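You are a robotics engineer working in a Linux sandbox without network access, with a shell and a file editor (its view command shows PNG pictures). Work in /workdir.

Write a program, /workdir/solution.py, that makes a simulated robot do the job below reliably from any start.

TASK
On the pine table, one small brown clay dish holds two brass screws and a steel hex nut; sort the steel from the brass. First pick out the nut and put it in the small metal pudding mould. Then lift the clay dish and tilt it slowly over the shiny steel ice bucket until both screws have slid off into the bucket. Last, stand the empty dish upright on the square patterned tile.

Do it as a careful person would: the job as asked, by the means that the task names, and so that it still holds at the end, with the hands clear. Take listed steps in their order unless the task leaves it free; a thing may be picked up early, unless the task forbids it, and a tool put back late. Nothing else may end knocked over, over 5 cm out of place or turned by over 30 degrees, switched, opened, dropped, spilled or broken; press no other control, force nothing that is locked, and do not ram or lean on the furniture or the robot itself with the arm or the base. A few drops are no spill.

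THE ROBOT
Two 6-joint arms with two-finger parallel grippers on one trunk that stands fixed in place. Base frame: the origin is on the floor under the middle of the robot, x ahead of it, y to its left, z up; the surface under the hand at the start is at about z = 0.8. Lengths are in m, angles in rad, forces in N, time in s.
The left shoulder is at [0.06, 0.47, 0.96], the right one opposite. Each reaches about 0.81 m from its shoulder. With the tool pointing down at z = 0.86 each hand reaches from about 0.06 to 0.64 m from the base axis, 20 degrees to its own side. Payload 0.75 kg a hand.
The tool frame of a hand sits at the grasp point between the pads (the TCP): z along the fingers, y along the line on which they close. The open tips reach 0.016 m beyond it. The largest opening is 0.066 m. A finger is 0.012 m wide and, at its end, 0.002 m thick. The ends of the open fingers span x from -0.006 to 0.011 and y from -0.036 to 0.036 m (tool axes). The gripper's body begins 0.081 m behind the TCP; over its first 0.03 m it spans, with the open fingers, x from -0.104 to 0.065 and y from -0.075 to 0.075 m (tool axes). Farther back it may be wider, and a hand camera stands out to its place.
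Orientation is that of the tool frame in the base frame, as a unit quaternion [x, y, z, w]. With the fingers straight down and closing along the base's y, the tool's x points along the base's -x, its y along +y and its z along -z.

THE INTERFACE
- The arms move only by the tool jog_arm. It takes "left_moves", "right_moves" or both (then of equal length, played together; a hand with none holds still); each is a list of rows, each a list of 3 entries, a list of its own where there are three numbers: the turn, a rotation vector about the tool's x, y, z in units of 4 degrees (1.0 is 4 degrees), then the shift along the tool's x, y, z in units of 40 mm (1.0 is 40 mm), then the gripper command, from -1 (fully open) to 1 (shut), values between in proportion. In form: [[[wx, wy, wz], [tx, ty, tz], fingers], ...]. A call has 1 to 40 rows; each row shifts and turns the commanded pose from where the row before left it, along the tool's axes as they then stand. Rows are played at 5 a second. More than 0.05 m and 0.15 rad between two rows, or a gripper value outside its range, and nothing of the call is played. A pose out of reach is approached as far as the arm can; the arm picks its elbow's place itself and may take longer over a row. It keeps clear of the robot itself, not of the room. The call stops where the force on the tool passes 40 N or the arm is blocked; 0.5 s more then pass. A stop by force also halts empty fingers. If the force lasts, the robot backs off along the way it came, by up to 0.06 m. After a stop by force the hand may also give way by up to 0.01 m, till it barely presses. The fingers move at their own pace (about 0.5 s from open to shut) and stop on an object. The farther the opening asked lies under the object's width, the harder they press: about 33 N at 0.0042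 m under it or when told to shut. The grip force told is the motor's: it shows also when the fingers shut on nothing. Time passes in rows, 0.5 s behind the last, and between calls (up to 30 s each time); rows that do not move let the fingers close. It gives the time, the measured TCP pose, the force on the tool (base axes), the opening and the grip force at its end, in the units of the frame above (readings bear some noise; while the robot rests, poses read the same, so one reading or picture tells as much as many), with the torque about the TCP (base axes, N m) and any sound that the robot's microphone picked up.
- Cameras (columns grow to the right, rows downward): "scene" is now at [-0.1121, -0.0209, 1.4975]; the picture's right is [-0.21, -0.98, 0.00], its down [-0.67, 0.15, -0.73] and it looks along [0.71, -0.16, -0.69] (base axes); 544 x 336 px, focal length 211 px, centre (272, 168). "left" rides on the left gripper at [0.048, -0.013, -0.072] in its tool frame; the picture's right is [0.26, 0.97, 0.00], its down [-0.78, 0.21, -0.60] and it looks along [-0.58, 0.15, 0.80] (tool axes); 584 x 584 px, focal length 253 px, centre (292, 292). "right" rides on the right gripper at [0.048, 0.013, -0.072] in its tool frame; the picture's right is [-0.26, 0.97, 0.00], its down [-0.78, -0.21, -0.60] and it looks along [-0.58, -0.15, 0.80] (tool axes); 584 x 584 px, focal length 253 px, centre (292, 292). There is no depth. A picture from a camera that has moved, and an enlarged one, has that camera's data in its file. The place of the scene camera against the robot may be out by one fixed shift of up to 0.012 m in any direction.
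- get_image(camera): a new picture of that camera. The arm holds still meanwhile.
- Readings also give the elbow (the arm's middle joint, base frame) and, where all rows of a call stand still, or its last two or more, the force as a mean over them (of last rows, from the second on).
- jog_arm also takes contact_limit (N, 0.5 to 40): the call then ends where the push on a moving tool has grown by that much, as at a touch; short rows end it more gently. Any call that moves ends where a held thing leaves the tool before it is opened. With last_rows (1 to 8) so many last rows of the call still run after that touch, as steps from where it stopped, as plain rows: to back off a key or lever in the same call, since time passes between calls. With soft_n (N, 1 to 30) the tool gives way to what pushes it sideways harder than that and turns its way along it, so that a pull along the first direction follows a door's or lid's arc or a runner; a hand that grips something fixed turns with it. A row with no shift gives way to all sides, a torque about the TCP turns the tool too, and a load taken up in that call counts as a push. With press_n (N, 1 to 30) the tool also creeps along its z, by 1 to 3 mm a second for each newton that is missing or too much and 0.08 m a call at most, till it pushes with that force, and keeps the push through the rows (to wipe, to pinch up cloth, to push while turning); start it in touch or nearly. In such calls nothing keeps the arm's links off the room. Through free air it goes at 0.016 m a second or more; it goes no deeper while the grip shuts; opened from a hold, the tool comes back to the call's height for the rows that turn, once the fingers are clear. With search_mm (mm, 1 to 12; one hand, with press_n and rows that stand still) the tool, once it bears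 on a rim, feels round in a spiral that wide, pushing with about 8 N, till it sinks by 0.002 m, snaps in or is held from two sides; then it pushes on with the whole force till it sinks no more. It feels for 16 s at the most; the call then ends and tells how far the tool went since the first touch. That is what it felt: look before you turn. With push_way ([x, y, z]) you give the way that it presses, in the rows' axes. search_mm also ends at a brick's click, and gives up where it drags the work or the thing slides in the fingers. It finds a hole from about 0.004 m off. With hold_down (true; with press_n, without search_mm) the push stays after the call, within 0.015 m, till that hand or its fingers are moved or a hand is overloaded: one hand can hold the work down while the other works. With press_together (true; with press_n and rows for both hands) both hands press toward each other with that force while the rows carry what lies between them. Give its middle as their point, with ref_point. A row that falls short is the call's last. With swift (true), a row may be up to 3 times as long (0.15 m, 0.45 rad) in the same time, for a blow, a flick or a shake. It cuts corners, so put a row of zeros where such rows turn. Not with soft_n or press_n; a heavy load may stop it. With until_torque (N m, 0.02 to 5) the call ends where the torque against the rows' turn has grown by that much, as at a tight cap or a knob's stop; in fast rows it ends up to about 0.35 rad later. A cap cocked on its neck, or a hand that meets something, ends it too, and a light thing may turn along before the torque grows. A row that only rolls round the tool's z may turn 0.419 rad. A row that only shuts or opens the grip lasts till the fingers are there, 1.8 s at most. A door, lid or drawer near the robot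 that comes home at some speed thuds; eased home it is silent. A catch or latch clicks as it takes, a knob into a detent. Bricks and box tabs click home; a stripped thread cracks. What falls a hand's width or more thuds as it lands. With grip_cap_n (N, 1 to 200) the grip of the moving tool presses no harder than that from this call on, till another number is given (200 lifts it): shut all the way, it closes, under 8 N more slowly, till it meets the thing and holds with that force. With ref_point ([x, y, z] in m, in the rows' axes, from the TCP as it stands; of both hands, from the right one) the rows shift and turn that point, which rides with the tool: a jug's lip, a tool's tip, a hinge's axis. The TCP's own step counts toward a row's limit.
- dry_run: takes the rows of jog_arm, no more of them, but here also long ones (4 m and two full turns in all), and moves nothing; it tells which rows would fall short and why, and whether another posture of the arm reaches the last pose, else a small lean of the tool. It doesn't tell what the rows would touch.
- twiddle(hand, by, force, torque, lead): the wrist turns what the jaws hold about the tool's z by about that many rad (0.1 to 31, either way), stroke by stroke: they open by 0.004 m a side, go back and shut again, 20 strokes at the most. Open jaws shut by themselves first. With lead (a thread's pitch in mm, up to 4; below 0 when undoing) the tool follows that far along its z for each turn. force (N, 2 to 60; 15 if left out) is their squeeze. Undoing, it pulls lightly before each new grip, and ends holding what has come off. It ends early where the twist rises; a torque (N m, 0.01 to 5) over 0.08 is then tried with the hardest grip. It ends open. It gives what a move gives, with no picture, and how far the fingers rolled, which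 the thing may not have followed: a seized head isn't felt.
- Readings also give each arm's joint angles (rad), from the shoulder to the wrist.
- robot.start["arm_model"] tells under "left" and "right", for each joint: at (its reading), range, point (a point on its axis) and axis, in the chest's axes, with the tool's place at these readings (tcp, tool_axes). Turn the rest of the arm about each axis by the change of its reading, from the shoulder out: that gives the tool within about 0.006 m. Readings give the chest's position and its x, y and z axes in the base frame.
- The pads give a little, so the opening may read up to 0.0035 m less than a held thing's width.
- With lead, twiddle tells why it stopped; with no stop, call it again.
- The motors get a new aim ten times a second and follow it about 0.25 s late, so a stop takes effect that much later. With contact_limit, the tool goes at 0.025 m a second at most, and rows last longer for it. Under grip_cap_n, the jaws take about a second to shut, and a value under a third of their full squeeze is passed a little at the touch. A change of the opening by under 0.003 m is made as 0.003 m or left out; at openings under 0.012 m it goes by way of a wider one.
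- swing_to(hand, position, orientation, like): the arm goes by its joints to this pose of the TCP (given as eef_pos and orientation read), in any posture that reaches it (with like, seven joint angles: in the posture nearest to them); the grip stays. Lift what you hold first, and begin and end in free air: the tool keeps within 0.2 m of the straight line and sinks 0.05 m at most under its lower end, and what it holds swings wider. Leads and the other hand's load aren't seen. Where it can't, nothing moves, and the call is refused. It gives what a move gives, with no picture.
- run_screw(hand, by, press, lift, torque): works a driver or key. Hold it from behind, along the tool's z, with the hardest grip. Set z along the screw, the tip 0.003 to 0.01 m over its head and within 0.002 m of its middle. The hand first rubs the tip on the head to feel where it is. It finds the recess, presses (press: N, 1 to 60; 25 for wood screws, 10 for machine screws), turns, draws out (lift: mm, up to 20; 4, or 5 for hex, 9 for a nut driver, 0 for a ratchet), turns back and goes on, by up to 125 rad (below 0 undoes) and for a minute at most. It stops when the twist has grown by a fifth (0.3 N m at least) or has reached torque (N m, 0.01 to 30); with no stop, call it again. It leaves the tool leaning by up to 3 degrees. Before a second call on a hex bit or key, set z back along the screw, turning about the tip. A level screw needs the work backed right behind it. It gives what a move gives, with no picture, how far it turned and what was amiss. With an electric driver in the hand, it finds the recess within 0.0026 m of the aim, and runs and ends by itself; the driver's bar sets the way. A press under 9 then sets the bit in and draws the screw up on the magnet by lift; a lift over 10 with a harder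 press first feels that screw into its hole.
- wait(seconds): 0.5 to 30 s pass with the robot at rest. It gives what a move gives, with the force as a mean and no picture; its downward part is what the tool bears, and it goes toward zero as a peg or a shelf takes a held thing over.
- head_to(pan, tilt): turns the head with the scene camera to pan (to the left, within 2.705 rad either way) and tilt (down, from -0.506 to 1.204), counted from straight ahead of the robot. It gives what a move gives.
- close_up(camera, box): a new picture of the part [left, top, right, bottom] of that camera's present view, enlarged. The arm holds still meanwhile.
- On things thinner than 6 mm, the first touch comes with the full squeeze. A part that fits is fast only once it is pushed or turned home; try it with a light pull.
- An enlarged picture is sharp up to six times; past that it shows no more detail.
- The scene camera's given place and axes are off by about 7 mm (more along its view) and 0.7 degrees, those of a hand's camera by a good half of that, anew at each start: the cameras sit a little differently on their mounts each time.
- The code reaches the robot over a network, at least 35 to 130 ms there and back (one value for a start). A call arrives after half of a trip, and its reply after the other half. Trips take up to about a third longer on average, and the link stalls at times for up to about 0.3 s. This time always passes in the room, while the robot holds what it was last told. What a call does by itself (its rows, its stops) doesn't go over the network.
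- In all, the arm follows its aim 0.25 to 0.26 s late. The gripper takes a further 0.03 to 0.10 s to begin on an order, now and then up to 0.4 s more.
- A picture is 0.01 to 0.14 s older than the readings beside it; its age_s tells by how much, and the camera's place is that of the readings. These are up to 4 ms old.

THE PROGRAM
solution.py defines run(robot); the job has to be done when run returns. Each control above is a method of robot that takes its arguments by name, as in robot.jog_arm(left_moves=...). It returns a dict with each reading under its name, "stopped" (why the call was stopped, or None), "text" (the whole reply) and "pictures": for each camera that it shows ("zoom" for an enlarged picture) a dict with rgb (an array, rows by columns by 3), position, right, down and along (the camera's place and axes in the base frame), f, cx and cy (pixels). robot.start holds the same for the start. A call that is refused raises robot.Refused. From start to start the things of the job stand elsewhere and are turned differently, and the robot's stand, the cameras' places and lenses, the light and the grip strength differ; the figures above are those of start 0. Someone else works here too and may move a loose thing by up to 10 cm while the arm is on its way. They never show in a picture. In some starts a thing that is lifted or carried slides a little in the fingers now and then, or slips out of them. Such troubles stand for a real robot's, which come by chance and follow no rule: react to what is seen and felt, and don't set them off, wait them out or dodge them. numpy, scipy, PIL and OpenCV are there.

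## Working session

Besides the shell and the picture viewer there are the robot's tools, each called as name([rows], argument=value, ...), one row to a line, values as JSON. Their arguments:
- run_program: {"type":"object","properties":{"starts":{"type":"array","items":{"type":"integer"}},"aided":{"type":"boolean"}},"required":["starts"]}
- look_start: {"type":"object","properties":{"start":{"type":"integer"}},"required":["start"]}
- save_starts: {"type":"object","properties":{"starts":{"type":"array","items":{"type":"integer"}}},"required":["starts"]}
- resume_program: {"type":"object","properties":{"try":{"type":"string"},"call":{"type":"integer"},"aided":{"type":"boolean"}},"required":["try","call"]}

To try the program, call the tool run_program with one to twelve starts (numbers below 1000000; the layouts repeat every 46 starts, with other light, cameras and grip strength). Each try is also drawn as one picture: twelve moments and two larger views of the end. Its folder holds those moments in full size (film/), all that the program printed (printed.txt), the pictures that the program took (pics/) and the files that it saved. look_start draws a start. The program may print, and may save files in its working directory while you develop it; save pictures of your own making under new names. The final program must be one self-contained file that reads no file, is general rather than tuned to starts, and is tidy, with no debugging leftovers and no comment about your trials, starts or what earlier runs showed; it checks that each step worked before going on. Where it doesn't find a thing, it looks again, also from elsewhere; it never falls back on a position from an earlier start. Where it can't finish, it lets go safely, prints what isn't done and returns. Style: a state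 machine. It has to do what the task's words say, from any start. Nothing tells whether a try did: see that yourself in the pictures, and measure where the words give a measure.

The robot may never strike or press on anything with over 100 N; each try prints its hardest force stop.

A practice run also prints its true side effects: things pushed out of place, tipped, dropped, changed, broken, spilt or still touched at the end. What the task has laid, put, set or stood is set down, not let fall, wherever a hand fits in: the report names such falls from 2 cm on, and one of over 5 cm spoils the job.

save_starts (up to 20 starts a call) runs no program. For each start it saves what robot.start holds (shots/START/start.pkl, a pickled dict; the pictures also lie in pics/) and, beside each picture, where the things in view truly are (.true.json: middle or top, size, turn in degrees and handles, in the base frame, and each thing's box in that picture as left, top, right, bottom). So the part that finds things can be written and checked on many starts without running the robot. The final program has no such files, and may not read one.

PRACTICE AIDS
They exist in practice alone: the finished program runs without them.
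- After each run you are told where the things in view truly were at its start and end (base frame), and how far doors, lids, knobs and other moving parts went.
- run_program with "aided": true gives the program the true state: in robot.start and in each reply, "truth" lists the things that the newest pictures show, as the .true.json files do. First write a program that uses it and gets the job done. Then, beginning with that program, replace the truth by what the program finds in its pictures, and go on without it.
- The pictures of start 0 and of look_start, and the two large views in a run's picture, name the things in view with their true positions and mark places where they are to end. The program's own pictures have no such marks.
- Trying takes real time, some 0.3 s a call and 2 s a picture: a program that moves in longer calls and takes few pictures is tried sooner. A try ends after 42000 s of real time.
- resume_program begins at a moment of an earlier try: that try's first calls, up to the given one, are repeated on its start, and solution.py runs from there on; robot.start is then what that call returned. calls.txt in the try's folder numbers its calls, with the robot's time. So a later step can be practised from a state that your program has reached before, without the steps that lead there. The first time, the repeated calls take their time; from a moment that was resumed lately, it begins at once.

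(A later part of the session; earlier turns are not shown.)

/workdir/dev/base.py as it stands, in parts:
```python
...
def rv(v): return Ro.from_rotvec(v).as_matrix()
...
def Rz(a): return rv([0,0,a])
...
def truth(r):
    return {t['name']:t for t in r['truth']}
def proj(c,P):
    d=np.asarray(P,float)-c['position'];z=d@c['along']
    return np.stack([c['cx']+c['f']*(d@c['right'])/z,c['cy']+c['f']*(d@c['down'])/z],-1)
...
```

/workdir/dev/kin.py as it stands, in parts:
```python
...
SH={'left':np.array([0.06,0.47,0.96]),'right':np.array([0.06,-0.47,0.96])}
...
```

View /workdir/v/a.png

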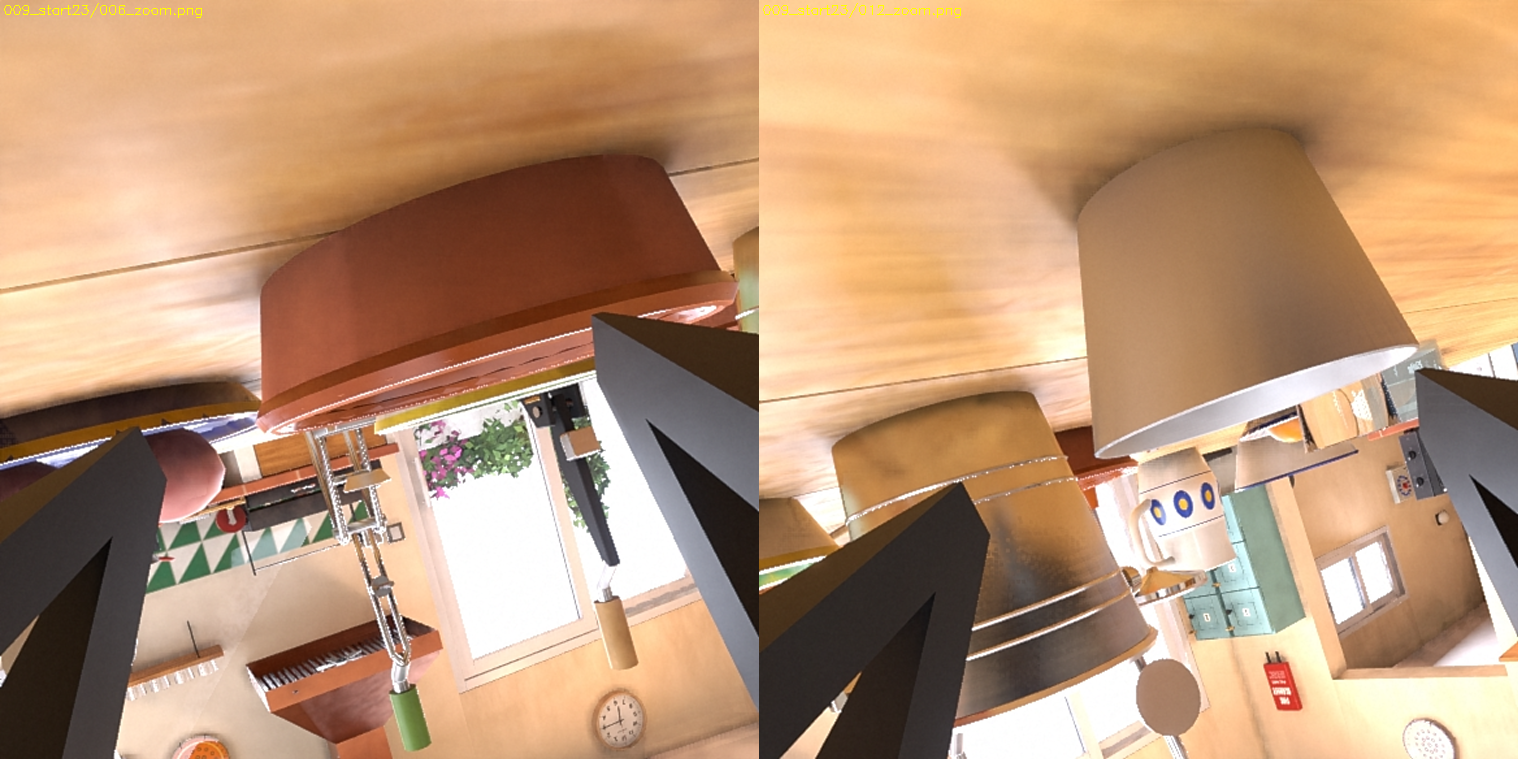

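```bash
cd /workdir; cat > t7.py <<'E'
exec(open('dev/base.py').read())
import json
def samp(c,P):
    uv=proj(c,P).astype(np.float32);rgb=cv2.GaussianBlur(c['rgb'],(0,0),0.7)
    h,w=rgb.shape[:2];ok=(uv[:,0]>0)&(uv[:,0]<w-1)&(uv[:,1]>0)&(uv[:,1]<h-1)&((P-c['position'])@c['along']>0)
    uv=uv[ok].round().astype(int);return rgb[uv[:,1],uv[:,0]].astype(float)
def f(x):
    if len(x)==0:return np.full(3,np.nan)
    l=np.log(x+6);return np.median(np.stack([l[:,0]-l[:,1],l[:,1]-l[:,2],l[:,1]],1),0)
g=np.stack(np.meshgrid(np.arange(.33,.62,.01),np.arange(-.45,.45,.01),[0.8]),-1).reshape(-1,3)
disc=np.array([[x,y,0] for x in np.linspace(-1,1,15) for y in np.linspace(-1,1,15) if x*x+y*y<1])
rows=[]
for s in range(46):
    d=pickle.load(open(f'shots/{s}/start.pkl','rb'));T={t['name']:t for t in json.load(open(f'shots/{s}/pics/000_scene.true.json'))['things']}
    c=d['pictures']['scene'];t=f(samp(c,g));r=[t]
    for n,rad in (('small clay dish',.045),('flan mould',.022),('ice bucket',.04),('tile coaster',.035)):
        P=np.array(T[n]['centre']);P[2]=T[n]['foot_top_z'][1];r.append(f(samp(c,P+disc*rad))-t)
    for h in('left','right'):
        x=samp(d['pictures'][h],g);x=x[x[:,0]>90];r.append(f(x))
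    rows.append(r)
rows=np.array(rows)
for i,n in enumerate(['table','dish','mould','bucket','tile','table L','table R']):
    print(n,'min',np.nanmin(rows[:,i],0),'med',np.nanmedian(rows[:,i],0),'max',np.nanmax(rows[:,i],0))
for run in ['70','20']:
  L=pickle.load(open(f'runs/007_start{run}/log.pkl','rb'))
  out=[]
  for e in L:
    if e[1]=='left':
        c=e[3]['pictures']['left'];x=samp(c,g);x=x[x[:,0]>90];out.append(np.round(f(x),2).tolist())
  print(out)
E
python3 t7.py
```

```text
table min [0.1858 0.3274 4.9273] med [0.2596 0.3959 5.0998] max [0.32   0.4801 5.3613]
dish min [ 0.2136 -0.1791 -0.9199] med [ 0.2539 -0.1137 -0.7716] max [ 0.3853  0.0949 -0.6254]
mould min [-0.2579 -0.4157 -0.6727] med [-0.2363 -0.391  -0.5   ] max [-0.1489 -0.3409 -0.3033]
bucket min [-0.2707 -0.3873 -1.2528] med [-0.2393 -0.3604 -0.8048] max [-0.1716 -0.3312 -0.5005]
tile min [-0.2876 -0.4406  0.18  ] med [-0.2461 -0.3842  0.3703] max [-0.1858 -0.3312  0.4799]
table L min [0.2027 0.3178 4.9345] med [0.2607 0.3947 5.072 ] max [0.3383 0.4657 5.2575]
table R min [0.1535 0.3254 5.0039] med [0.2495 0.3892 5.1676] max [0.3019 0.4612 5.4027]
[[0.32, 0.44, 5.16], [0.23, 0.28, 5.29], [0.24, 0.25, 5.17], [0.27, 0.36, 5.22], [0.25, 0.25, 5.17], [0.29, 0.34, 4.99], [0.31, 0.39, 4.98], [0.31, 0.4, 4.84], [0.3, 0.38, 5.06], [0.2, 0.28, 5.36], [0.14, 0.15, 5.37]]
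[[0.26, 0.42, 5.04], [0.19, 0.26, 5.23], [0.16, 0.18, 5.19], [0.21, 0.33, 5.11], [0.2, 0.28, 5.17], [0.21, 0.3, 4.96], [0.24, 0.36, 5.0], [0.24, 0.36, 4.91], [0.23, 0.35, 5.15]]
```

```bash
cd /workdir; cat > dev/vis0.py <<'E'
from scipy.optimize import least_squares
from scipy.ndimage import gaussian_filter1d
def ring(r,z,n=48):
    a=np.arange(n)*2*np.pi/n
    return np.stack([r*np.cos(a),r*np.sin(a),np.full(n,z)],1)
class View:
    def __init__(s,pic,cast=(0,0)):
        s.rgb=pic['rgb'];s.eye=np.array(pic['position'],float)
        u,_,vt=np.linalg.svd(np.array([pic['right'],pic['down'],pic['along']]));s.axes=u@vt
        s.f=pic['f'];s.mid=np.array([pic['cx'],pic['cy']])-0.5
        l=np.log(cv2.GaussianBlur(s.rgb.astype(np.float32),(0,0),0.7)+6)
        s.red=l[...,0]-l[...,1]-np.float32(cast[0]);s.yellow=l[...,1]-l[...,2]-np.float32(cast[1]);s.warm=s.red+s.yellow
        s.light=np.sqrt(cv2.GaussianBlur(s.rgb.astype(np.float32),(0,0),0.7).mean(-1)/255)
        s.seen=np.ones(s.red.shape,np.float32)
    def project(s,P):
        d=(np.asarray(P)-s.eye)@s.axes.T
        return s.mid+s.f*d[...,:2]/np.maximum(d[...,2:],1e-3)
    def sample(s,img,uv):
        uv=np.asarray(uv,np.float32)
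        return cv2.remap(img,uv[...,0],uv[...,1],cv2.INTER_LINEAR)
def outline(view,P,step=5.0):
    uv=view.project(P);idx=cv2.convexHull(uv.astype(np.float32),returnPoints=False).ravel();nxt=np.roll(idx,-1)
    e=uv[nxt]-uv[idx];ln=np.hypot(*e.T)+1e-9;cum=np.r_[0,np.cumsum(ln)]
    t=np.linspace(0,cum[-1],int(np.clip(cum[-1]/step,24,240)),endpoint=False)
    k=np.searchsorted(cum,t,'right')-1;w=(t-cum[k])/ln[k]
    n=np.stack([e[k,1],-e[k,0]],1)/ln[k,None]
    return idx[k],nxt[k],w[:,None],n
def edges(view,img,uv,n,span,floor):
    t=np.arange(-span-3,span+3.01,0.5)
    pts=uv[:,None]+t[None,:,None]*n[:,None]
    g=-gaussian_filter1d(view.sample(img,pts),2.0,axis=1,order=1)*2
    ok=cv2.erode((view.sample(view.seen,pts)>0.99).astype(np.uint8),np.ones((1,11),np.uint8))>0
    g=np.where(ok,g,0)[:,6:-6];t=t[6:-6]
    k=np.argmax(g*np.exp(-0.5*(t/span)**2),1);k=np.clip(k,1,len(t)-2);i=np.arange(len(k))
    a,b,c=g[i,k-1],g[i,k],g[i,k+1]
    good=(b>floor)&(a>0)&(c>0)&(a+c<2*b)
    off=t[k]+0.25*np.clip((a-c)/np.minimum(a-2*b+c,-1e-9),-2,2)
    return uv+off[:,None]*n,good,ok[:,ok.shape[1]//2]
def fit(view,model,x0,sig,spans,prior=None):
    x=np.array(x0,float);prior=x.copy() if prior is None else prior
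    for span in spans:
        obs=[];vis=0
        for c,(P,img,floor,keep) in enumerate(model(x)):
            i,j,w,n=outline(view,P)
            uv=view.project(P[i]*(1-w)+P[j]*w)
            q,good,ok=edges(view,img,uv,n,span,floor)
            if keep is not None: m=keep(i,j,w[:,0],P);good&=m;ok=ok&m
            vis+=ok.sum()
            obs.append((i[good],j[good],w[good],n[good],q[good]))
        def res(x):
            return np.concatenate([((view.project(m[0][i]*(1-w)+m[0][j]*w)-q)*n).sum(1) for m,(i,j,w,n,q) in zip(model(x),obs)])
        scale=max(0.7,span/4)
        for it in range(4):
            r=res(x);J=np.stack([(res(x+1e-3*sig*e)-r)/1e-3 for e in np.eye(len(x))],1)
            wt=1/(1+(r/scale)**2)**2/4
            x=x-sig*np.linalg.solve(J.T@(J*wt[:,None])+np.eye(len(x)),J.T@(wt*r)+(x-prior)/sig)
    r=res(x)
    return x,dict(r=r,obs=obs,vis=vis,inl=int((np.abs(r)<1.5).sum()),cov=np.sqrt(np.diag(np.linalg.inv(J.T@(J*wt[:,None])+np.eye(len(x)))))*sig)
def draw(view,model,x,info,scale=1):
    im=cv2.resize(view.rgb[...,::-1],None,fx=scale,fy=scale,interpolation=cv2.INTER_CUBIC)
    for m in model(x):
        uv=view.project(m[0]);h=cv2.convexHull(((uv+.5)*scale*16-8).astype(np.int32))
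        cv2.polylines(im,[h],True,(0,255,0),1,cv2.LINE_AA,4)
    for o in info['obs']:
        for q in o[4]:cv2.circle(im,tuple(((q+.5)*scale-.5).round().astype(int)),1,(255,0,255),-1)
    return im
def tipmodel(gap,par):
    xa,xb,t0,ka,kb,ki,ko,y0=par;L=0.03
    out=[]
    for s in(-1,1):
        out.append(np.array([[x,s*(gap/2+y0+y),0.016] for x in(xa,xb) for y in(0,t0)]+[[x,s*(gap/2+y0+y),0.016-L] for x in(xa-ka*L,xb+kb*L) for y in(ki*L,t0+ko*L)]))
    return out
def tipkeep(i,j,w,P): return np.where(i<4,np.where(j<4,True,w<0.6),(j<4)&(w>0.4))
E
cat > t8.py <<'E'
for f in['base','kin','vis0']:exec(open(f'dev/{f}.py').read())
L=pickle.load(open('runs/006_start3/log.pkl','rb'))[6:]
V=[]
for n,rd,r in L:
    v=View(r['pictures']['zoom']);p=np.array(rd['left_eef_pos']);R=Ro.from_quat(rd['left_orientation']).as_matrix()
    v.eye=R.T@(v.eye-p);v.axes=v.axes@R;V.append((v,rd['left_finger_gap']))
par=np.array([-0.003,0.009,0.002,0.3,0.3,0.1,0.33,0.0])
off=np.zeros(3)
for it in range(8):
    OBS=[]
    for v,g in V:
        model=lambda x:[(P+x,-v.light,0.02,tipkeep) for P in tipmodel(g,par)]
        x,info=fit(v,model,off,np.full(3,0.004),[40,20,10] if it<2 else [8,4])
        OBS.append(info['obs'])
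        if it==0 and g>0.06: off=x
    def res(z):
        par=z[3:].copy();par[1]=0.009
        return np.concatenate([((v.project(P[i]*(1-w)+P[j]*w+z[:3])-q)*n).sum(1) for (v,g),obs in zip(V,OBS) for P,(i,j,w,n,q) in zip(tipmodel(g,par),obs)])
    s=least_squares(res,np.r_[off,par],loss='soft_l1',x_scale=np.r_[[.001]*6,[.03]*4,.001]);off=s.x[:3];par=s.x[3:];par[1]=0.009
    print(off,par,np.std(s.fun))
ims=[]
for v,g in V:
    model=lambda x:[(P+x,-v.light,0.02,tipkeep) for P in tipmodel(g,par)]
    x,info=fit(v,model,off,np.full(3,0.004),[4]);print(g,x);ims.append(draw(v,model,x,info))
cv2.imwrite('v/a.png',np.hstack(ims))
E
python3 t8.py
```

```text
[-0.0007  0.0053 -0.0006] [-0.0008  0.009   0.0017  0.3566  0.2049  0.1012  0.4547 -0.0002] 4.380745384334299
[-0.0008  0.0055  0.0001] [-0.001   0.009   0.0015  0.3424  0.2018  0.094   0.441  -0.    ] 0.5664273210558913
[-0.0008  0.0055  0.0001] [-0.0009  0.009   0.0015  0.3431  0.2011  0.0939  0.4438 -0.    ] 0.5758765469257073
[-0.0008  0.0055  0.0001] [-0.001   0.009   0.0015  0.3407  0.2017  0.0931  0.4425 -0.    ] 0.5599408242323551
[-0.0008  0.0055  0.0001] [-0.001   0.009   0.0015  0.3411  0.2012  0.093   0.4434 -0.    ] 0.5629480852971308
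[-0.0008  0.0055  0.0001] [-0.001   0.009   0.0015  0.3411  0.2012  0.093   0.4435 -0.    ] 0.5650858637078159
[-0.0008  0.0055  0.0001] [-0.001   0.009   0.0015  0.3411  0.2012  0.0929  0.4434 -0.    ] 0.5644165421692383
[-0.0008  0.0055  0.0001] [-0.001   0.009   0.0015  0.3411  0.2012  0.0929  0.4434 -0.    ] 0.5649966660366172
0.066 [-0.0008  0.0055 -0.    ]
0.033 [-0.0008  0.0055  0.0001]
0.017 [-0.0009  0.0055  0.0003]
```

View /workdir/v/a.png

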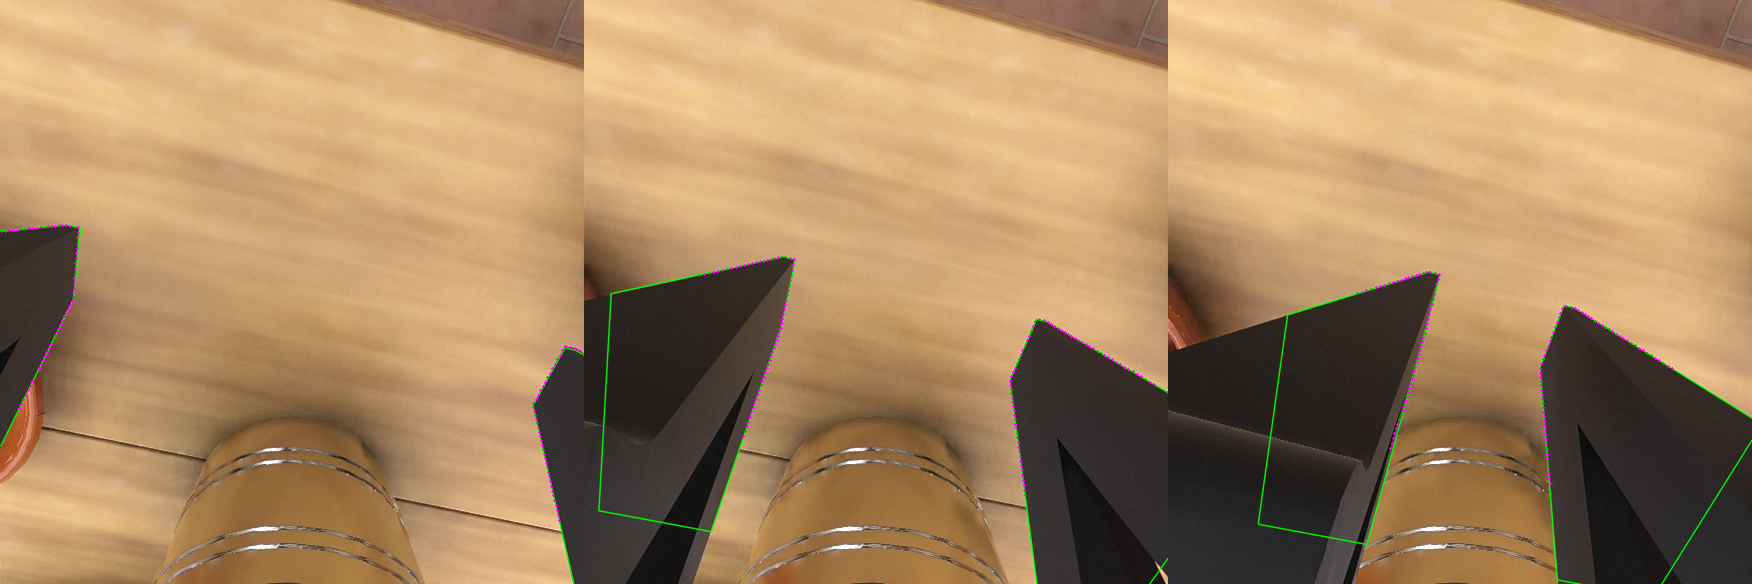

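```bash
cd /workdir; cat >> dev/vis0.py <<'E'
TIP=np.array([-0.001,0.009,0.0015,0.341,0.201,0.093,0.443,0.0])
CAM={'left':np.array([0.0476,-0.011,-0.0728]),'right':np.array([0.0472,0.0148,-0.072])}
def tipfit(rd,r,h):
    v=View(r['pictures'][h]);p=np.array(rd[h+'_eef_pos']);R=Ro.from_quat(rd[h+'_orientation']).as_matrix()
    v.eye=CAM[h];v.axes=v.axes@R;g=rd[h+'_finger_gap']
    model=lambda x:[(P+x,-v.light,0.02,tipkeep) for P in tipmodel(g,TIP)]
    x,info=fit(v,model,[0,0.002,0],np.full(3,0.004),[24,16,8,4,3])
    return x,info
def fingers(gap):
    out=[]
    for s in(-1,1):
        out.append(np.array([[x,s*(gap/2+y),z] for z,xs,ys in[(0.017,(-0.002,0.010),(-0.0005,0.0025)),(-0.048,(-0.025,0.026),(0.005,0.030))] for x in xs for y in ys]))
        out.append(np.array([[x,s*(gap/2+y),z] for z,xs,ys in[(-0.036,(-0.02,0.021),(0.004,0.026)),(-0.05,(-0.028,0.030),(0.005,0.029)),(-0.066,(-0.028,0.030),(0.005,0.029))] for x in xs for y in ys]))
    return out
def handview(rd,r,h,off):
    v=View(list(r['pictures'].values())[0]);p=np.array(rd[h+'_eef_pos']);R=Ro.from_quat(rd[h+'_orientation']).as_matrix()
    v.eye=v.eye-R@off
    for P in fingers(rd[h+'_finger_gap']):
        cv2.fillConvexPoly(v.seen,cv2.convexHull(v.project(p+P@R.T).astype(np.int32)),0)
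    return v
def dishmodel(v,par):
    body=np.vstack([ring(par[0],0),ring(par[1],par[2]),ring(par[3],0.033)]);floor=ring(par[4],0.006)
    def model(x):
        R=rv([x[3],x[4],0])
        return [(body@R.T+x[:3],v.red,0.02,None),(floor@R.T+x[:3],-v.yellow,0.04,None)]
    return model
E
cat > t9.py <<'E'
for f in['base','kin','vis0']:exec(open(f'dev/{f}.py').read())
for h in('left','right'):
    X=[]
    for s in range(46):
        d=pickle.load(open(f'shots/{s}/start.pkl','rb'));x,info=tipfit(d,d,h);X.append(np.r_[x*1000,info['inl']/info['vis']])
    X=np.array(X);print(h,X.mean(0),X.std(0),X.min(0),X.max(0))
D=[]
for run in [14,20,39,58,70,101]:
    L=pickle.load(open(f'runs/007_start{run}/log.pkl','rb'))
    off={h:tipfit(L[0][2],L[0][2],h)[0] for h in('left','right')}
    for e in L:
        if e[0]=='dish':
            D.append([run,e[1],handview(e[2],e[3],e[1],off[e[1]]),np.r_[truth(e[3])['small clay dish']['centre'][:2],0.8,0,0],e[2]])
par=np.array([0.051,0.0598,0.030,0.058,0.046])
X=[d[3].copy() for d in D]
sig=np.array([.01,.01,.01,.1,.1])
for it in range(3):
    OBS=[]
    for k,d in enumerate(D):
        X[k],info=fit(d[2],dishmodel(d[2],par),X[k],sig,[24,16,8,4] if it==0 else [4,3],prior=d[3]);OBS.append(info['obs'])
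    # joint refinement by Schur complement
    A=np.zeros((5,5));b=np.zeros(5)
    for k,d in enumerate(D):
        def res(z):
            return np.concatenate([((d[2].project(m[0][i]*(1-w)+m[0][j]*w)-q)*n).sum(1) for m,(i,j,w,n,q) in zip(dishmodel(d[2],z[5:])(z[:5]),OBS[k])])
        z=np.r_[X[k],par];r=res(z);J=np.stack([(res(z+1e-6*e)-r)/1e-6 for e in np.eye(10)],1);wt=1/(1+r**2)**2
        Hs=J.T@(J*wt[:,None]);g=J.T@(wt*r);Hi=np.linalg.inv(Hs[:5,:5])
        A+=Hs[5:,5:]-Hs[5:,:5]@Hi@Hs[:5,5:];b+=g[5:]-Hs[5:,:5]@Hi@g[:5]
    A[1,1]+=1e16;par=par-np.linalg.solve(A+1e6*np.eye(5),b);print(par)
ims=[]
for k,d in enumerate(D):
    m=dishmodel(d[2],par);x,info=fit(d[2],m,X[k],sig,[4,3],prior=d[3])
    p=np.array(d[4][d[1]+'_eef_pos']);Rr=rv([x[3],x[4],0]);tcp_err=Rr.T@(p-x[:3])+d[3][:3]-p
    u=p-SH[d[1]];az=np.arctan2(u[1],u[0]);t=Rz(-az)@np.r_[-x[3:],0]
    if d[0] in(14,39,70,101):print(d[0],d[1][0],'dish',np.round((x-d[3])[:3]*1000,1),'tilt(rad,tan)',np.round(np.degrees(t[:2]),1),'±',np.round(np.degrees(info['cov'][3:]).max(),2),'tcp',np.round(tcp_err*1000,1),info['inl'],info['vis'])
    if k%7==4:
        im=draw(d[2],m,x,info);im[d[2].seen<0.5]//=2;im[d[2].seen<0.5]+=np.uint8([90,0,0]);ims.append(im[:420])
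cv2.imwrite('v/a.png',np.vstack([np.hstack(ims[:3]),np.hstack(ims[3:6])]))
E
python3 t9.py
```

```text
left [-1.0816  2.0775 -0.4106  0.9674] [2.9818 2.4549 4.0053 0.0376] [-6.9333 -3.0666 -9.6019  0.8364] [6.9801 7.9931 7.685  1.    ]
right [-1.6161  2.0265 -0.1513  0.9458] [3.6455 2.4975 3.6801 0.0949] [-10.1079  -2.6331 -11.5621   0.6923] [7.2242 8.2973 8.8423 1.    ]
[0.0511 0.0598 0.0291 0.0575 0.0459]
[0.0511 0.0598 0.0287 0.0573 0.0459]
[0.0511 0.0598 0.0285 0.0572 0.0458]
14 l dish [-3.4  2.   4. ] tilt(rad,tan) [-0.2 -1.4] ± 2.47 tcp [ 1.5  1.7 -4. ] 92 92
14 l dish [-1.   2.4  3.4] tilt(rad,tan) [-0.9 -1. ] ± 0.51 tcp [ 1.5  0.7 -3.4] 203 206
14 l dish [-3.8 -0.1  3.3] tilt(rad,tan) [-0.  -0.6] ± 0.38 tcp [ 3.   1.3 -3.3] 260 266
14 l dish [-2.9  1.5  2. ] tilt(rad,tan) [-0.3 -1.1] ± 0.54 tcp [ 2.2  0.6 -2.1] 202 202
14 l dish [-3.1  1.3  1.4] tilt(rad,tan) [-0.5 -0.9] ± 0.25 tcp [ 3.   0.1 -1.4] 212 252
14 r dish [-13.6  -0.9   8.9] tilt(rad,tan) [-4.4 -1.9] ± 0.82 tcp [ 0.7  6.  -8.3] 196 197
14 r dish [-12.    0.2   7.8] tilt(rad,tan) [-5.1 -1.6] ± 0.68 tcp [ 1.   5.7 -7.4] 193 199
14 r dish [-9.3 -2.4  8.2] tilt(rad,tan) [-3.8 -1.6] ± 0.85 tcp [ 0.5  6.  -7.9] 189 189
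14 r dish [-10.3  -1.9   7.5] tilt(rad,tan) [-4.8 -2.1] ± 0.67 tcp [ 0.9  5.7 -7.2] 203 203
14 r dish [-5.7 -1.4  4.3] tilt(rad,tan) [-2.8 -6.7] ± 0.72 tcp [-3.5 -2.4 -3.9] 117 221
39 l dish [-2.2  2.2  4.2] tilt(rad,tan) [-0.7 -2.1] ± 1.33 tcp [-0.9  4.3 -4.2] 138 138
39 l dish [-0.   2.2  3.5] tilt(rad,tan) [-1.4 -1. ] ± 0.51 tcp [ 0.9  1.8 -3.5] 194 209
39 l dish [-2.5  1.   3.6] tilt(rad,tan) [-0.3 -1.2] ± 0.61 tcp [ 1.2  1.7 -3.5] 194 202
39 l dish [-1.8  1.7  2.6] tilt(rad,tan) [-0.9 -1.4] ± 0.54 tcp [ 1.1  1.8 -2.6] 207 211
39 l dish [-1.9  1.2  1.2] tilt(rad,tan) [-1.1 -1. ] ± 0.3 tcp [ 2.   0.9 -1.2] 250 252
39 r dish [-6.7 -1.   7.6] tilt(rad,tan) [-2.7 -2.2] ± 1.3 tcp [-3.6  1.4 -7.5] 138 139
39 r dish [-4.9  0.6  6.9] tilt(rad,tan) [-3.2 -0.3] ± 0.45 tcp [-0.9  3.7 -6.8] 231 236
39 r dish [-3.8 -3.7  6.5] tilt(rad,tan) [-2.2 -1.4] ± 0.61 tcp [-1.7  4.6 -6.4] 208 232
39 r dish [-4.8 -2.2  5.6] tilt(rad,tan) [-3.1 -1.2] ± 0.45 tcp [-1.1  4.4 -5.5] 213 218
39 r dish [-3.1 -2.9  4.6] tilt(rad,tan) [-3.1 -0.9] ± 0.28 tcp [-0.7  4.7 -4.5] 212 260
70 l dish [-0.4 -2.9  7.8] tilt(rad,tan) [-0.4 -0.3] ± 1.18 tcp [ 0.8  4.3 -7.8] 149 150
70 l dish [ 0.8 -2.1  7. ] tilt(rad,tan) [-0.8  0.7] ± 0.47 tcp [ 1.7  1.9 -7. ] 215 227
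70 l dish [-1.9 -3.7  7.1] tilt(rad,tan) [0.1 0.6] ± 0.49 tcp [ 2.5  2.7 -7.1] 222 233
70 l dish [-1.1 -2.3  6. ] tilt(rad,tan) [-0.3  0.4] ± 0.51 tcp [ 2.   2.1 -6. ] 207 207
70 l dish [-1.9 -2.   4.3] tilt(rad,tan) [-0.3  0.8] ± 0.23 tcp [ 2.8  1.4 -4.3] 248 277
70 r dish [0.8 4.4 5.1] tilt(rad,tan) [-0.6  0.5] ± 0.84 tcp [-1.1 -1.9 -5. ] 172 190
70 r dish [-0.7  4.7  3.8] tilt(rad,tan) [-0.6  0.9] ± 0.98 tcp [ 1.2 -2.3 -3.7] 171 190
70 r dish [0.6 4.2 4. ] tilt(rad,tan) [-0.6  0.5] ± 0.78 tcp [-0.8 -2.5 -4. ] 167 190
70 r dish [-0.2  3.6  3.6] tilt(rad,tan) [-0.5  0.8] ± 0.62 tcp [ 0.5 -1.7 -3.5] 192 214
70 r dish [-0.9  2.6  1.8] tilt(rad,tan) [0.  0.7] ± 0.52 tcp [ 1.5 -2.  -1.8] 203 219
101 l dish [-5.1  6.6  0.3] tilt(rad,tan) [-0.6 -2.7] ± 2.12 tcp [ 0.2  0.9 -0.2] 112 114
101 l dish [-2.7  5.2 -0.1] tilt(rad,tan) [-0.5 -2.9] ± 0.75 tcp [-1.6  0.7  0.3] 193 193
101 l dish [-5.1  5.2 -0.4] tilt(rad,tan) [ 0.3 -2.9] ± 0.49 tcp [-0.5 -0.6  0.6] 244 253
101 l dish [-3.2  5.8 -1.2] tilt(rad,tan) [-0.1 -2.8] ± 0.67 tcp [-0.8 -1.5  1.3] 196 198
101 l dish [-0.8  2.7 -3.4] tilt(rad,tan) [-3.1 -4.4] ± 0.45 tcp [-0.6  4.9  3.1] 159 263
101 r dish [  8.8 -16.2  -1.2] tilt(rad,tan) [ 6.  -3.3] ± 2.1 tcp [-2.3 -4.2  1.9] 113 114
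101 r dish [  5.1 -10.3  -1.3] tilt(rad,tan) [ 5.5 -2.5] ± 0.48 tcp [ 0.3 -2.8  1.6] 237 242
101 r dish [ 6.6 -8.5 -7.4] tilt(rad,tan) [5.4 0.6] ± 1.09 tcp [4.2 0.5 7.7] 133 185
101 r dish [ 6.4 -7.6 -4.8] tilt(rad,tan) [ 8.2 -4.8] ± 0.68 tcp [ -1.  -11.3   4.4] 137 195
101 r dish [ 3.6 -3.8 -6.3] tilt(rad,tan) [ 9.9 -5. ] ± 0.48 tcp [  2.  -11.7   5.3] 117 240
```

View /workdir/v/a.png

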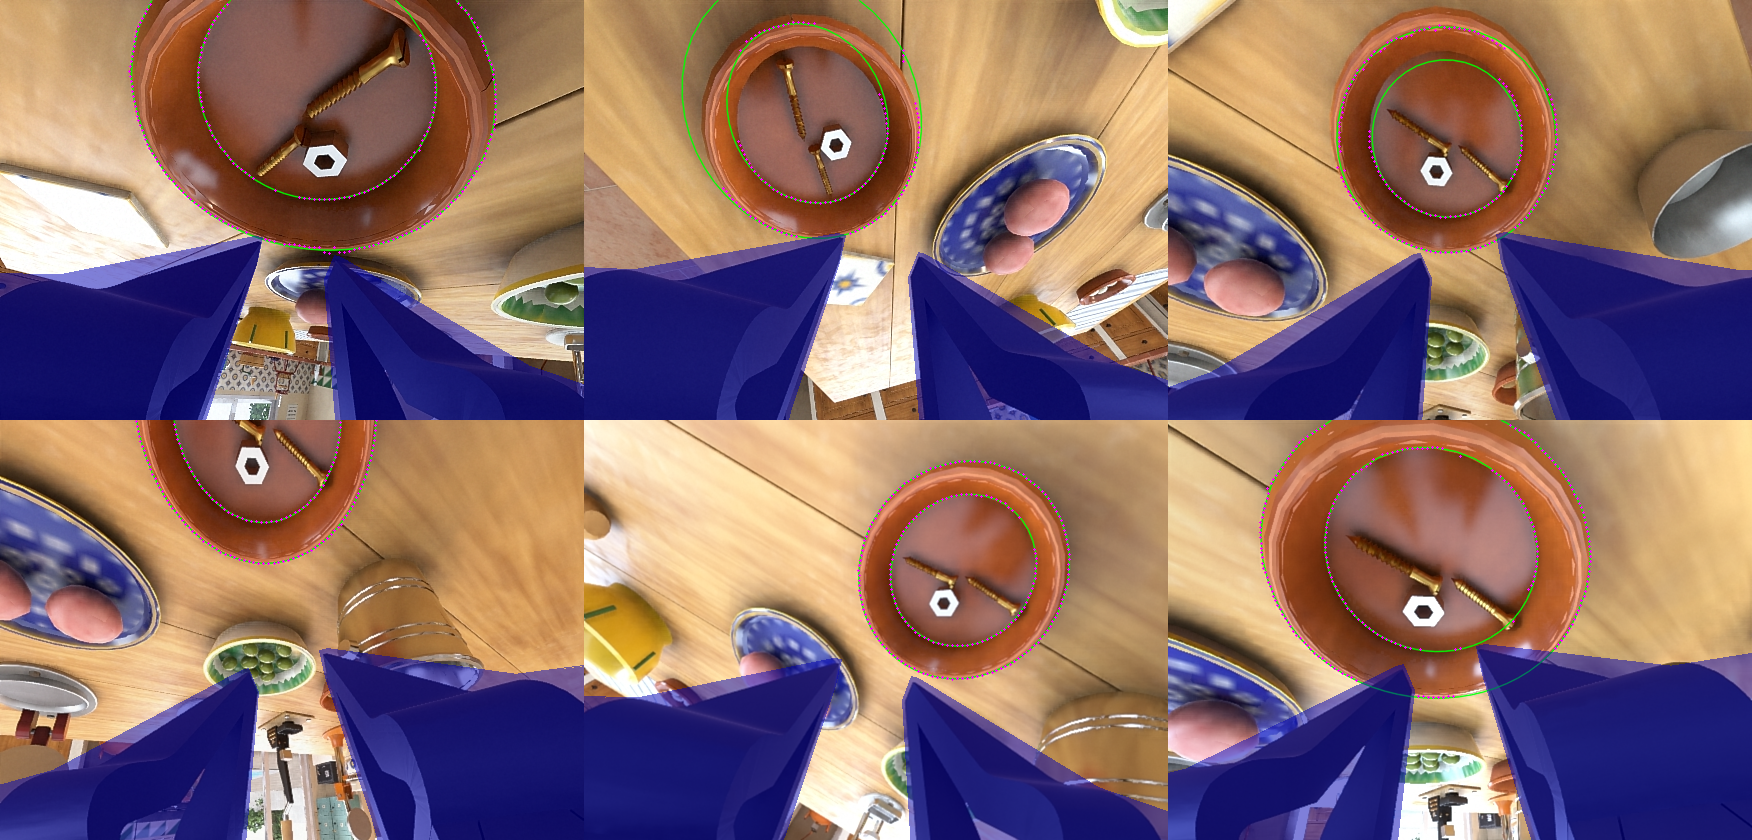

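```bash
cd /workdir; mkdir -p src; cat > src/10_head.py <<'E'
"""Sort the steel from the brass.

The nut goes from the clay dish into the pudding mould, the screws are poured into the ice bucket,
and the dish is stood on the tile.  The scene camera finds the things, a planner picks arm and
posture, the hand cameras steer the last centimetres, and a state machine checks every step.
"""
import itertools
from dataclasses import dataclass, field

import cv2
import numpy as np
from scipy.ndimage import gaussian_filter1d
from scipy.spatial.transform import Rotation

TABLE_Z = 0.8
UP = np.array([0.0, 0.0, 1.0])
SIDES = ("left", "right")

E
cat > src/20_kin.py <<'E'

# ---------------------------------------------------------------- geometry and kinematics

SHOULDER = {"left": np.array([0.06, 0.47, 0.96]), "right": np.array([0.06, -0.47, 0.96])}
UPPER_ARM, UPPER_BEND, FOREARM = np.hypot(0.3, 0.0595), np.arctan2(0.0595, 0.3), 0.3
WRIST_TO_TCP = np.array([0.0, 0.0, 0.1998])
TCP_TO_TIP = np.array([0.003, 0.0, 0.016])  # a hand's "tip" is the point midway between its finger ends
WRIST_TO_TIP = WRIST_TO_TCP + TCP_TO_TIP
FULL_GAP = 0.066


def turn(vector):
    """Rotation matrices for rotation vectors (any leading shape)."""
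    vector = np.asarray(vector, float)
    return Rotation.from_rotvec(vector.reshape(-1, 3)).as_matrix().reshape(vector.shape[:-1] + (3, 3))


def turn_of(matrix):
    return Rotation.from_matrix(matrix).as_rotvec()


def about(axis, angle):
    """Rotation matrices about coordinate axis 0, 1 or 2."""
    angle = np.asarray(angle, float)
    matrix = np.zeros(angle.shape + (3, 3))
    i, j = (axis + 1) % 3, (axis + 2) % 3
    matrix[..., axis, axis] = 1
    matrix[..., i, i] = matrix[..., j, j] = np.cos(angle)
    matrix[..., j, i] = np.sin(angle)
    matrix[..., i, j] = -matrix[..., j, i]
    return matrix


def apply(matrix, vector):
    return (matrix @ np.asarray(vector, float)[..., None])[..., 0]


def inverse(matrix):
    return np.swapaxes(matrix, -1, -2)


def length(vector):
    return np.linalg.norm(vector, axis=-1)


def heading(angle):
    angle = np.asarray(angle, float)
    return np.stack([np.cos(angle), np.sin(angle), np.zeros_like(angle)], -1)


def bearing(vector):
    return np.arctan2(vector[..., 1], vector[..., 0])


def at_height(point, z):
    return np.array([point[0], point[1], z])


def ring(radius, z, count=48):
    return radius * heading(np.arange(count) * 2 * np.pi / count) + z * UP


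def combinations(*axes):
    """All combinations of the given values, one flat array per axis."""
    return [grid.ravel() for grid in np.meshgrid(*axes, indexing="ij")]


def degrees(first, last, step):
    return np.radians(np.arange(first, last + step / 2, step))


def elbow_of(side, q):
    return SHOULDER[side] + apply(about(2, q[..., 0]) @ about(1, q[..., 1]), [0.0595, 0.0, 0.3])


def forward(side, q):
    """Tip position and tool axes for the joint angles q."""
    forearm = about(2, q[..., 0]) @ about(1, q[..., 1] + q[..., 2])
    axes = forearm @ about(2, q[..., 3]) @ about(1, q[..., 4]) @ about(2, q[..., 5])
    return elbow_of(side, q) + FOREARM * forearm[..., 2] + apply(axes, WRIST_TO_TIP), axes


def joints_for(side, tip, axes):
    """Joint angles (elbow up, wrist unflipped) and the distance from the shoulder to the wrist."""
    wrist = tip - apply(axes, WRIST_TO_TIP) - SHOULDER[side]
    stretch = length(wrist)
    cosine = np.clip((stretch ** 2 - UPPER_ARM ** 2 - FOREARM ** 2) / (2 * UPPER_ARM * FOREARM), -1, 1)
    bend = np.arccos(cosine)
    lean = np.arctan2(length(wrist[..., :2]), wrist[..., 2])
    lean = lean - np.arctan2(FOREARM * np.sin(bend), UPPER_ARM + FOREARM * cosine)
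    waist = bearing(wrist)
    rest = inverse(about(2, waist) @ about(1, lean + bend)) @ axes
    q = [waist, lean - UPPER_BEND, bend + UPPER_BEND, np.arctan2(rest[..., 1, 2], rest[..., 0, 2]),
         np.arccos(np.clip(rest[..., 2, 2], -1, 1)), np.arctan2(rest[..., 2, 1], -rest[..., 2, 0])]
    return np.stack(q, -1), stretch


def blend(start, end, step=0.02, swing=0.08):
    """Poses on the straight way from one pose to another, the first left out."""
    rotation = turn_of(end[1] @ start[1].T)
    count = int(max(1, np.ceil(length(end[0] - start[0]) / step), np.ceil(length(rotation) / swing)))
    return [(start[0] + (end[0] - start[0]) * t, turn(rotation * t) @ start[1])
            for t in np.arange(1, count + 1) / count]

E
cat > src/30_arm.py <<'E'

# ---------------------------------------------------------------- moving an arm

class Arm:
    """One arm.  Its joints lag behind their aim by friction, so every aim is led by a learned amount."""

    def __init__(self, link, side):
        self.link, self.side = link, side
        self.grip = -1.0
        self.aim = self.pose
        self.way = np.zeros(6)
        self.learned = {1: np.zeros(6), -1: np.zeros(6)}

    @property
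    def q(self):
        mirror = -1 if self.side == "left" else 1
        angles = np.array(self.link.reading[self.side + "_joint angles"])
        return angles[[0, 1, 3, 4, 5, 6]] * [mirror, 1, 1, mirror, 1, mirror]

    @property
    def pose(self):
        axes = Rotation.from_quat(self.link.reading[self.side + "_orientation"]).as_matrix()
        return np.array(self.link.reading[self.side + "_eef_pos"]) + axes @ TCP_TO_TIP, axes

    @property
    def gap(self):
        return self.link.reading[self.side + "_finger_gap"]

    def lead(self, q):
        rising = np.array([0.002, 0.006, 0.004, 0.003, 0.004, 0.002]) + self.learned[1]
        falling = -np.array([0.003, 0.017 + 0.026 * max(q[1], 0), 0.008, 0.003, 0.004, 0.002]) + self.learned[-1]
        return np.where(self.way > 0, rising, np.where(self.way < 0, falling, 0.0))

    def row_to(self, pose):
        """The rows of jog_arm that take the aim to this pose."""
        rows = []
        for tip, axes in blend(self.aim, pose, 0.045, 0.14):
            shift = self.aim[1].T @ (tip - self.aim[0] - (axes - self.aim[1]) @ TCP_TO_TIP)
            rows.append([(turn_of(self.aim[1].T @ axes) / np.radians(4)).tolist(), (shift / 0.04).tolist(), self.grip])
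            self.aim = tip, axes
        return rows

    def play(self, rows, **options):
        """Plays the rows; False where the robot stopped them."""
        for first in range(0, len(rows), 40):
            reply = self.link.call("jog_arm", **{self.side + "_moves": rows[first:first + 40]}, **options)
            if reply["stopped"]:
                self.aim, self.way = self.pose, np.zeros(6)
                return False
        return True

    def drive(self, goals, learn=True):
        """Takes the joints through these angles, one row each."""
        expected, driven, rows = self.q, np.zeros(6, bool), []
        for goal in goals:
            step = goal - expected
            moving = (np.abs(step) > 0.002) | (step * self.way > 0.0003)
            self.way = np.where(moving, np.sign(step), self.way)
            expected = np.where(moving, goal, expected)
            held = joints_for(self.side, *self.aim)[0]
            driven |= moving
            rows += self.row_to(forward(self.side, np.where(driven, expected + self.lead(expected), held)))
        if not self.play(rows + [[[0.0] * 3, [0.0] * 3, self.grip]]):
            return False
        if learn:
            miss = np.clip(expected - self.q, -0.015, 0.015) * driven
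            for way in (1, -1):
                self.learned[way] += miss * np.where(self.way == way, 0.8, 0.3)
        return True

    def follow(self, poses, learn=True):
        return self.drive([joints_for(self.side, *pose)[0] for pose in poses], learn)

    def settle(self, pose, within):
        """Trims the tip's position, sparing the shoulder, whose friction is by far the greatest."""
        for _ in range(5):
            miss = pose[0] - self.pose[0]
            if length(miss) < within:
                return True
            q = self.q
            tip, axes = forward(self.side, q)
            tips, turned = forward(self.side, q + 1e-4 * np.eye(6))
            jacobian = np.vstack([(tips - tip).T, 0.03 * turn_of(turned @ axes.T).T]) / 1e-4
            wanted = np.r_[miss, 0.03 * turn_of(pose[1] @ axes.T)]
            if length(miss) < 0.006:
                jacobian[:, 1] = 0
            step = np.linalg.solve(jacobian.T @ jacobian + 1e-4 * np.eye(6), jacobian.T @ wanted)
            if not self.drive([q + step]):
                return False
        return length(pose[0] - self.pose[0]) < 2 * within

    def move(self, pose, step=0.02, swing=0.08, within=None):
        done = self.follow(blend(self.pose, pose, step, swing))
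        return done and (within is None or self.settle(pose, within))

    def set_gap(self, gap, rows=3):
        self.grip = float(np.clip(1 - 2 * gap / FULL_GAP, -1, 1))
        return self.play([[[0.0] * 3, [0.0] * 3, self.grip]] * rows)


class Link:
    """The robot's controls, with the newest readings kept at hand."""

    def __init__(self, robot):
        self.robot, self.reading = robot, robot.start

    def call(self, control, **arguments):
        reply = getattr(self.robot, control)(**arguments)
        if "left_eef_pos" in reply:
            self.reading = reply
        return reply

E
cat > dev/e6.py <<'E'
import pickle
np.set_printoptions(precision=4,suppress=True,linewidth=200)
LOG=open('log.txt','w')
def P(*a): print(*a,file=LOG,flush=True)
def tr(r,n): return [t for t in r['truth'] if t['name']==n]
def run(robot):
    link=Link(robot);a=Arm(link,'left');s=robot.start
    d=at_height(tr(s,'small clay dish')[0]['centre'],0.8);b=at_height(tr(s,'ice bucket')[0]['centre'],0.918)
    link.call('head_to',pan=0.15,tilt=0.75)
    case=CASES[round(d[1],2)]
    beta=np.radians(case['beta']);depth=case['h']
    az=bearing(d-SHOULDER['left']);phi=az-np.pi/2+np.radians(case['dphi'])
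    er=heading(phi);et=heading(phi+np.pi/2);L=np.radians(14)
    w=UP*np.cos(L)+er*np.sin(L);n=er*np.cos(L)-UP*np.sin(L)
    z=-(w*np.cos(beta)-et*np.sin(beta));y=-n;R=np.stack([np.cross(y,z),y,z],1)
    tip=d+er*(0.0477+0.25*depth)+UP*depth
    def st(name,pose=None):
        r=link.reading;T=tr(r,'small clay dish')
        e='' if pose is None else (np.round((a.pose[0]-pose[0])*1000,1),np.round(np.degrees(turn_of(a.pose[1]@pose[1].T)),1))
        snd=[l for l in r['text'].split('\n') if not l.startswith(('left_','right','chest','head','clock'))]
        P(name,r['clock'],e,'gap',a.gap,r['left_grasp_force'],'F',r['left_wrist_force'],np.round(a.q,2),r['stopped'],snd)
    def look(name):
        r=link.call('close_up',camera='scene',box=[180,70,380,194]);link.call('get_image',camera='left')
        P('   ',[(t['name'][:9],t['centre'],t['tilt'],t['yaw']) for t in r['truth'] if t['name'] in('small clay dish','brass screw','hex nut')])
    pre=(tip-z*0.045,R)
    a.set_gap(0.034);a.move((at_height(pre[0],1.0),R));a.move(pre,within=0.001);st('pre',pre)
    a.move((tip,R),step=0.008,within=0.001);st('at',(tip,R));look('at')
    a.set_gap(0,5);st('closed',(tip,R));look('closed')
    up=(tip+UP*0.03,R);a.move(up,step=0.005);st('lift',up);look('lift')
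    up=(tip+UP*0.14,R);a.move(up,step=0.01);st('lift2',up)
    lip=d-er*0.057+UP*0.033
    yaw=about(2,bearing(b-SHOULDER['left'])-az-np.radians(case['dphi']));way=-yaw@er;axis=np.cross(UP,way)
    def pose(th):
        Rd=turn(axis*th)@yaw;l=b-way*0.012+UP*(0.022+max(0,0.033*np.cos(th)-0.009*np.sin(th)))
        return l+Rd@(tip-lip),Rd@R
    a.move((at_height(a.pose[0],pose(0)[0][2]),R));a.move(pose(0),step=0.015);st('over',pose(0));look('over')
    last=0
    for th in [30,60,75,85,95,105,115,125,135]:
        a.follow([pose(np.radians(t)) for t in np.arange(last+2.5,th+1,2.5)]);last=th
        st(f'tilt{th}',pose(np.radians(th)));look('t')
    a.follow([pose(np.radians(t)) for t in np.arange(130,-1,-5)]);st('back',pose(0));look('b')
    a.move((at_height(tip,a.pose[0][2]),R));a.move((tip+UP*0.02,R),step=0.01);st('above',(tip+UP*0.02,R));look('a')
    for dz in (0.012,0.006,0.0,-0.006):
        a.follow([(tip+UP*dz,R)],learn=False);st(f'down{dz}',(tip+UP*dz,R))
    look('down');a.set_gap(0.034);st('open',(tip,R));a.move(pre);st('pre',pre);look('end')
CASES={0.06:dict(beta=25,h=0.013,dphi=0),0.17:dict(beta=0,h=0.013,dphi=0),0.09:dict(beta=45,h=0.015,dphi=0)}
E
cat src/10_head.py src/20_kin.py src/30_arm.py dev/e6.py > solution.py
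```

```text
(no output)
```

run_program(starts=[3,4,11], aided=true)

```text
start 3: the program ran to its end; ended at 62 s after 65 calls; force stops 0; side effects: none; picture: runs/010_start3/film.png
truly, at the start (base frame, m): hex nut middle [0.47, 0.06, 0.81], turned 93.0 degrees; flan mould middle [0.352, 0.351, 0.824], turned -121.0 degrees; small clay dish middle [0.459, 0.06, 0.817], turned 90.0 degrees; ice bucket middle [0.499, 0.23, 0.859], turned 90.0 degrees; brass screw middle [0.451, 0.083, 0.81], turned 89.0 degrees; tile coaster middle [0.418, -0.206, 0.804], turned -166.0 degrees
truly, at the end (base frame, m): hex nut middle [0.458, 0.046, 0.81], turned 113.0 degrees; flan mould middle [0.352, 0.351, 0.824], turned -121.0 degrees; small clay dish middle [0.424, 0.044, 0.817], turned 83.0 degrees; ice bucket middle [0.499, 0.23, 0.859], turned 90.0 degrees; brass screw middle [0.444, 0.06, 0.81], turned 70.0 degrees; brass screw middle [0.45, 0.034, 0.814], turned 110.0 degrees; tile coaster middle [0.418, -0.206, 0.804], turned -166.0 degrees; mince ball middle [0.644, -0.018, 0.83], turned -79.0 degrees; green olive middle [0.634, 0.144, 0.816], turned -122.0 degrees; blue side plate middle [0.644, -0.05, 0.809], turned -90.0 degrees; green olive middle [0.615, 0.182, 0.816], turned 68.0 degrees; mince ball middle [0.644, -0.082, 0.83], turned -102.0 degrees; green olive middle [0.639, 0.17, 0.816], turned -78.0 degrees; green olive dish middle [0.654, 0.17, 0.818], turned -90.0 degrees; green olive middle [0.663, 0.157, 0.816], turned 134.0 degrees; green olive middle [0.643, 0.203, 0.816], turned 108.0 degrees

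start 4: the program ran to its end; ended at 72 s after 72 calls; force stops 0; side effects: none; picture: runs/010_start4/film.png
truly, at the start (base frame, m): flan mould middle [0.351, 0.313, 0.824], turned 2.0 degrees; small clay dish middle [0.52, 0.172, 0.817], turned 90.0 degrees; ice bucket middle [0.556, 0.354, 0.859], turned -99.0 degrees; brass screw middle [0.512, 0.195, 0.81], turned 89.0 degrees; tile coaster middle [0.43, 0.021, 0.804], turned 62.0 degrees
truly, at the end (base frame, m): flan mould middle [0.351, 0.313, 0.824], turned 2.0 degrees; small clay dish middle [0.531, 0.167, 0.817], turned 79.0 degrees; ice bucket middle [0.556, 0.354, 0.859], turned -99.0 degrees; tile coaster middle [0.43, 0.021, 0.804], turned 62.0 degrees; mince ball middle [0.705, 0.094, 0.83], turned -79.0 degrees; blue side plate middle [0.705, 0.062, 0.809], turned -90.0 degrees; mince ball middle [0.705, 0.03, 0.83], turned -102.0 degrees; green olive middle [0.676, 0.294, 0.816], turned 68.0 degrees; green olive middle [0.7, 0.282, 0.816], turned -78.0 degrees; green olive dish middle [0.715, 0.282, 0.818], turned -90.0 degrees; green olive middle [0.704, 0.315, 0.816], turned 108.0 degrees; green olive middle [0.724, 0.296, 0.816], turned 67.0 degrees; green olive middle [0.746, 0.312, 0.816], turned 152.0 degrees; almond in its shell middle [0.67, 0.491, 0.813], turned -5.0 degrees; almond in its shell middle [0.748, 0.461, 0.813], turned 175.0 degrees; almond in its shell middle [0.703, 0.497, 0.813], turned -48.0 degrees

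start 11: the program ran to its end; ended at 68 s after 69 calls; force stops 1, the hardest at 66 N; side effects: none; picture: runs/010_start11/film.png
truly, at the start (base frame, m): hex nut middle [0.531, 0.088, 0.81], turned 93.0 degrees; flan mould middle [0.406, 0.221, 0.824], turned 177.0 degrees; small clay dish middle [0.52, 0.088, 0.817], turned 90.0 degrees; ice bucket middle [0.56, 0.258, 0.859], turned 90.0 degrees; brass screw middle [0.512, 0.111, 0.81], turned 89.0 degrees; brass screw middle [0.519, 0.068, 0.81], turned 96.0 degrees; tile coaster middle [0.428, -0.061, 0.804], turned -162.0 degrees
truly, at the end (base frame, m): hex nut middle [0.559, 0.082, 0.81], turned 97.0 degrees; flan mould middle [0.406, 0.221, 0.824], turned 177.0 degrees; small clay dish middle [0.549, 0.082, 0.817], turned 93.0 degrees; ice bucket middle [0.56, 0.258, 0.859], turned 90.0 degrees; brass screw middle [0.548, 0.061, 0.81], turned 99.0 degrees; tile coaster middle [0.428, -0.061, 0.804], turned -162.0 degrees; mince ball middle [0.705, 0.01, 0.83], turned -79.0 degrees; green olive middle [0.695, 0.172, 0.816], turned -122.0 degrees; green olive middle [0.676, 0.21, 0.816], turned 68.0 degrees; blue side plate middle [0.705, -0.022, 0.809], turned -90.0 degrees; mince ball middle [0.705, -0.054, 0.83], turned -102.0 degrees; green olive middle [0.7, 0.198, 0.816], turned -78.0 degrees; green olive dish middle [0.715, 0.198, 0.818], turned -90.0 degrees; green olive middle [0.724, 0.185, 0.816], turned 134.0 degrees; green olive middle [0.704, 0.231, 0.816], turned 108.0 degrees; green olive middle [0.74, 0.163, 0.816], turned -11.0 degrees
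```

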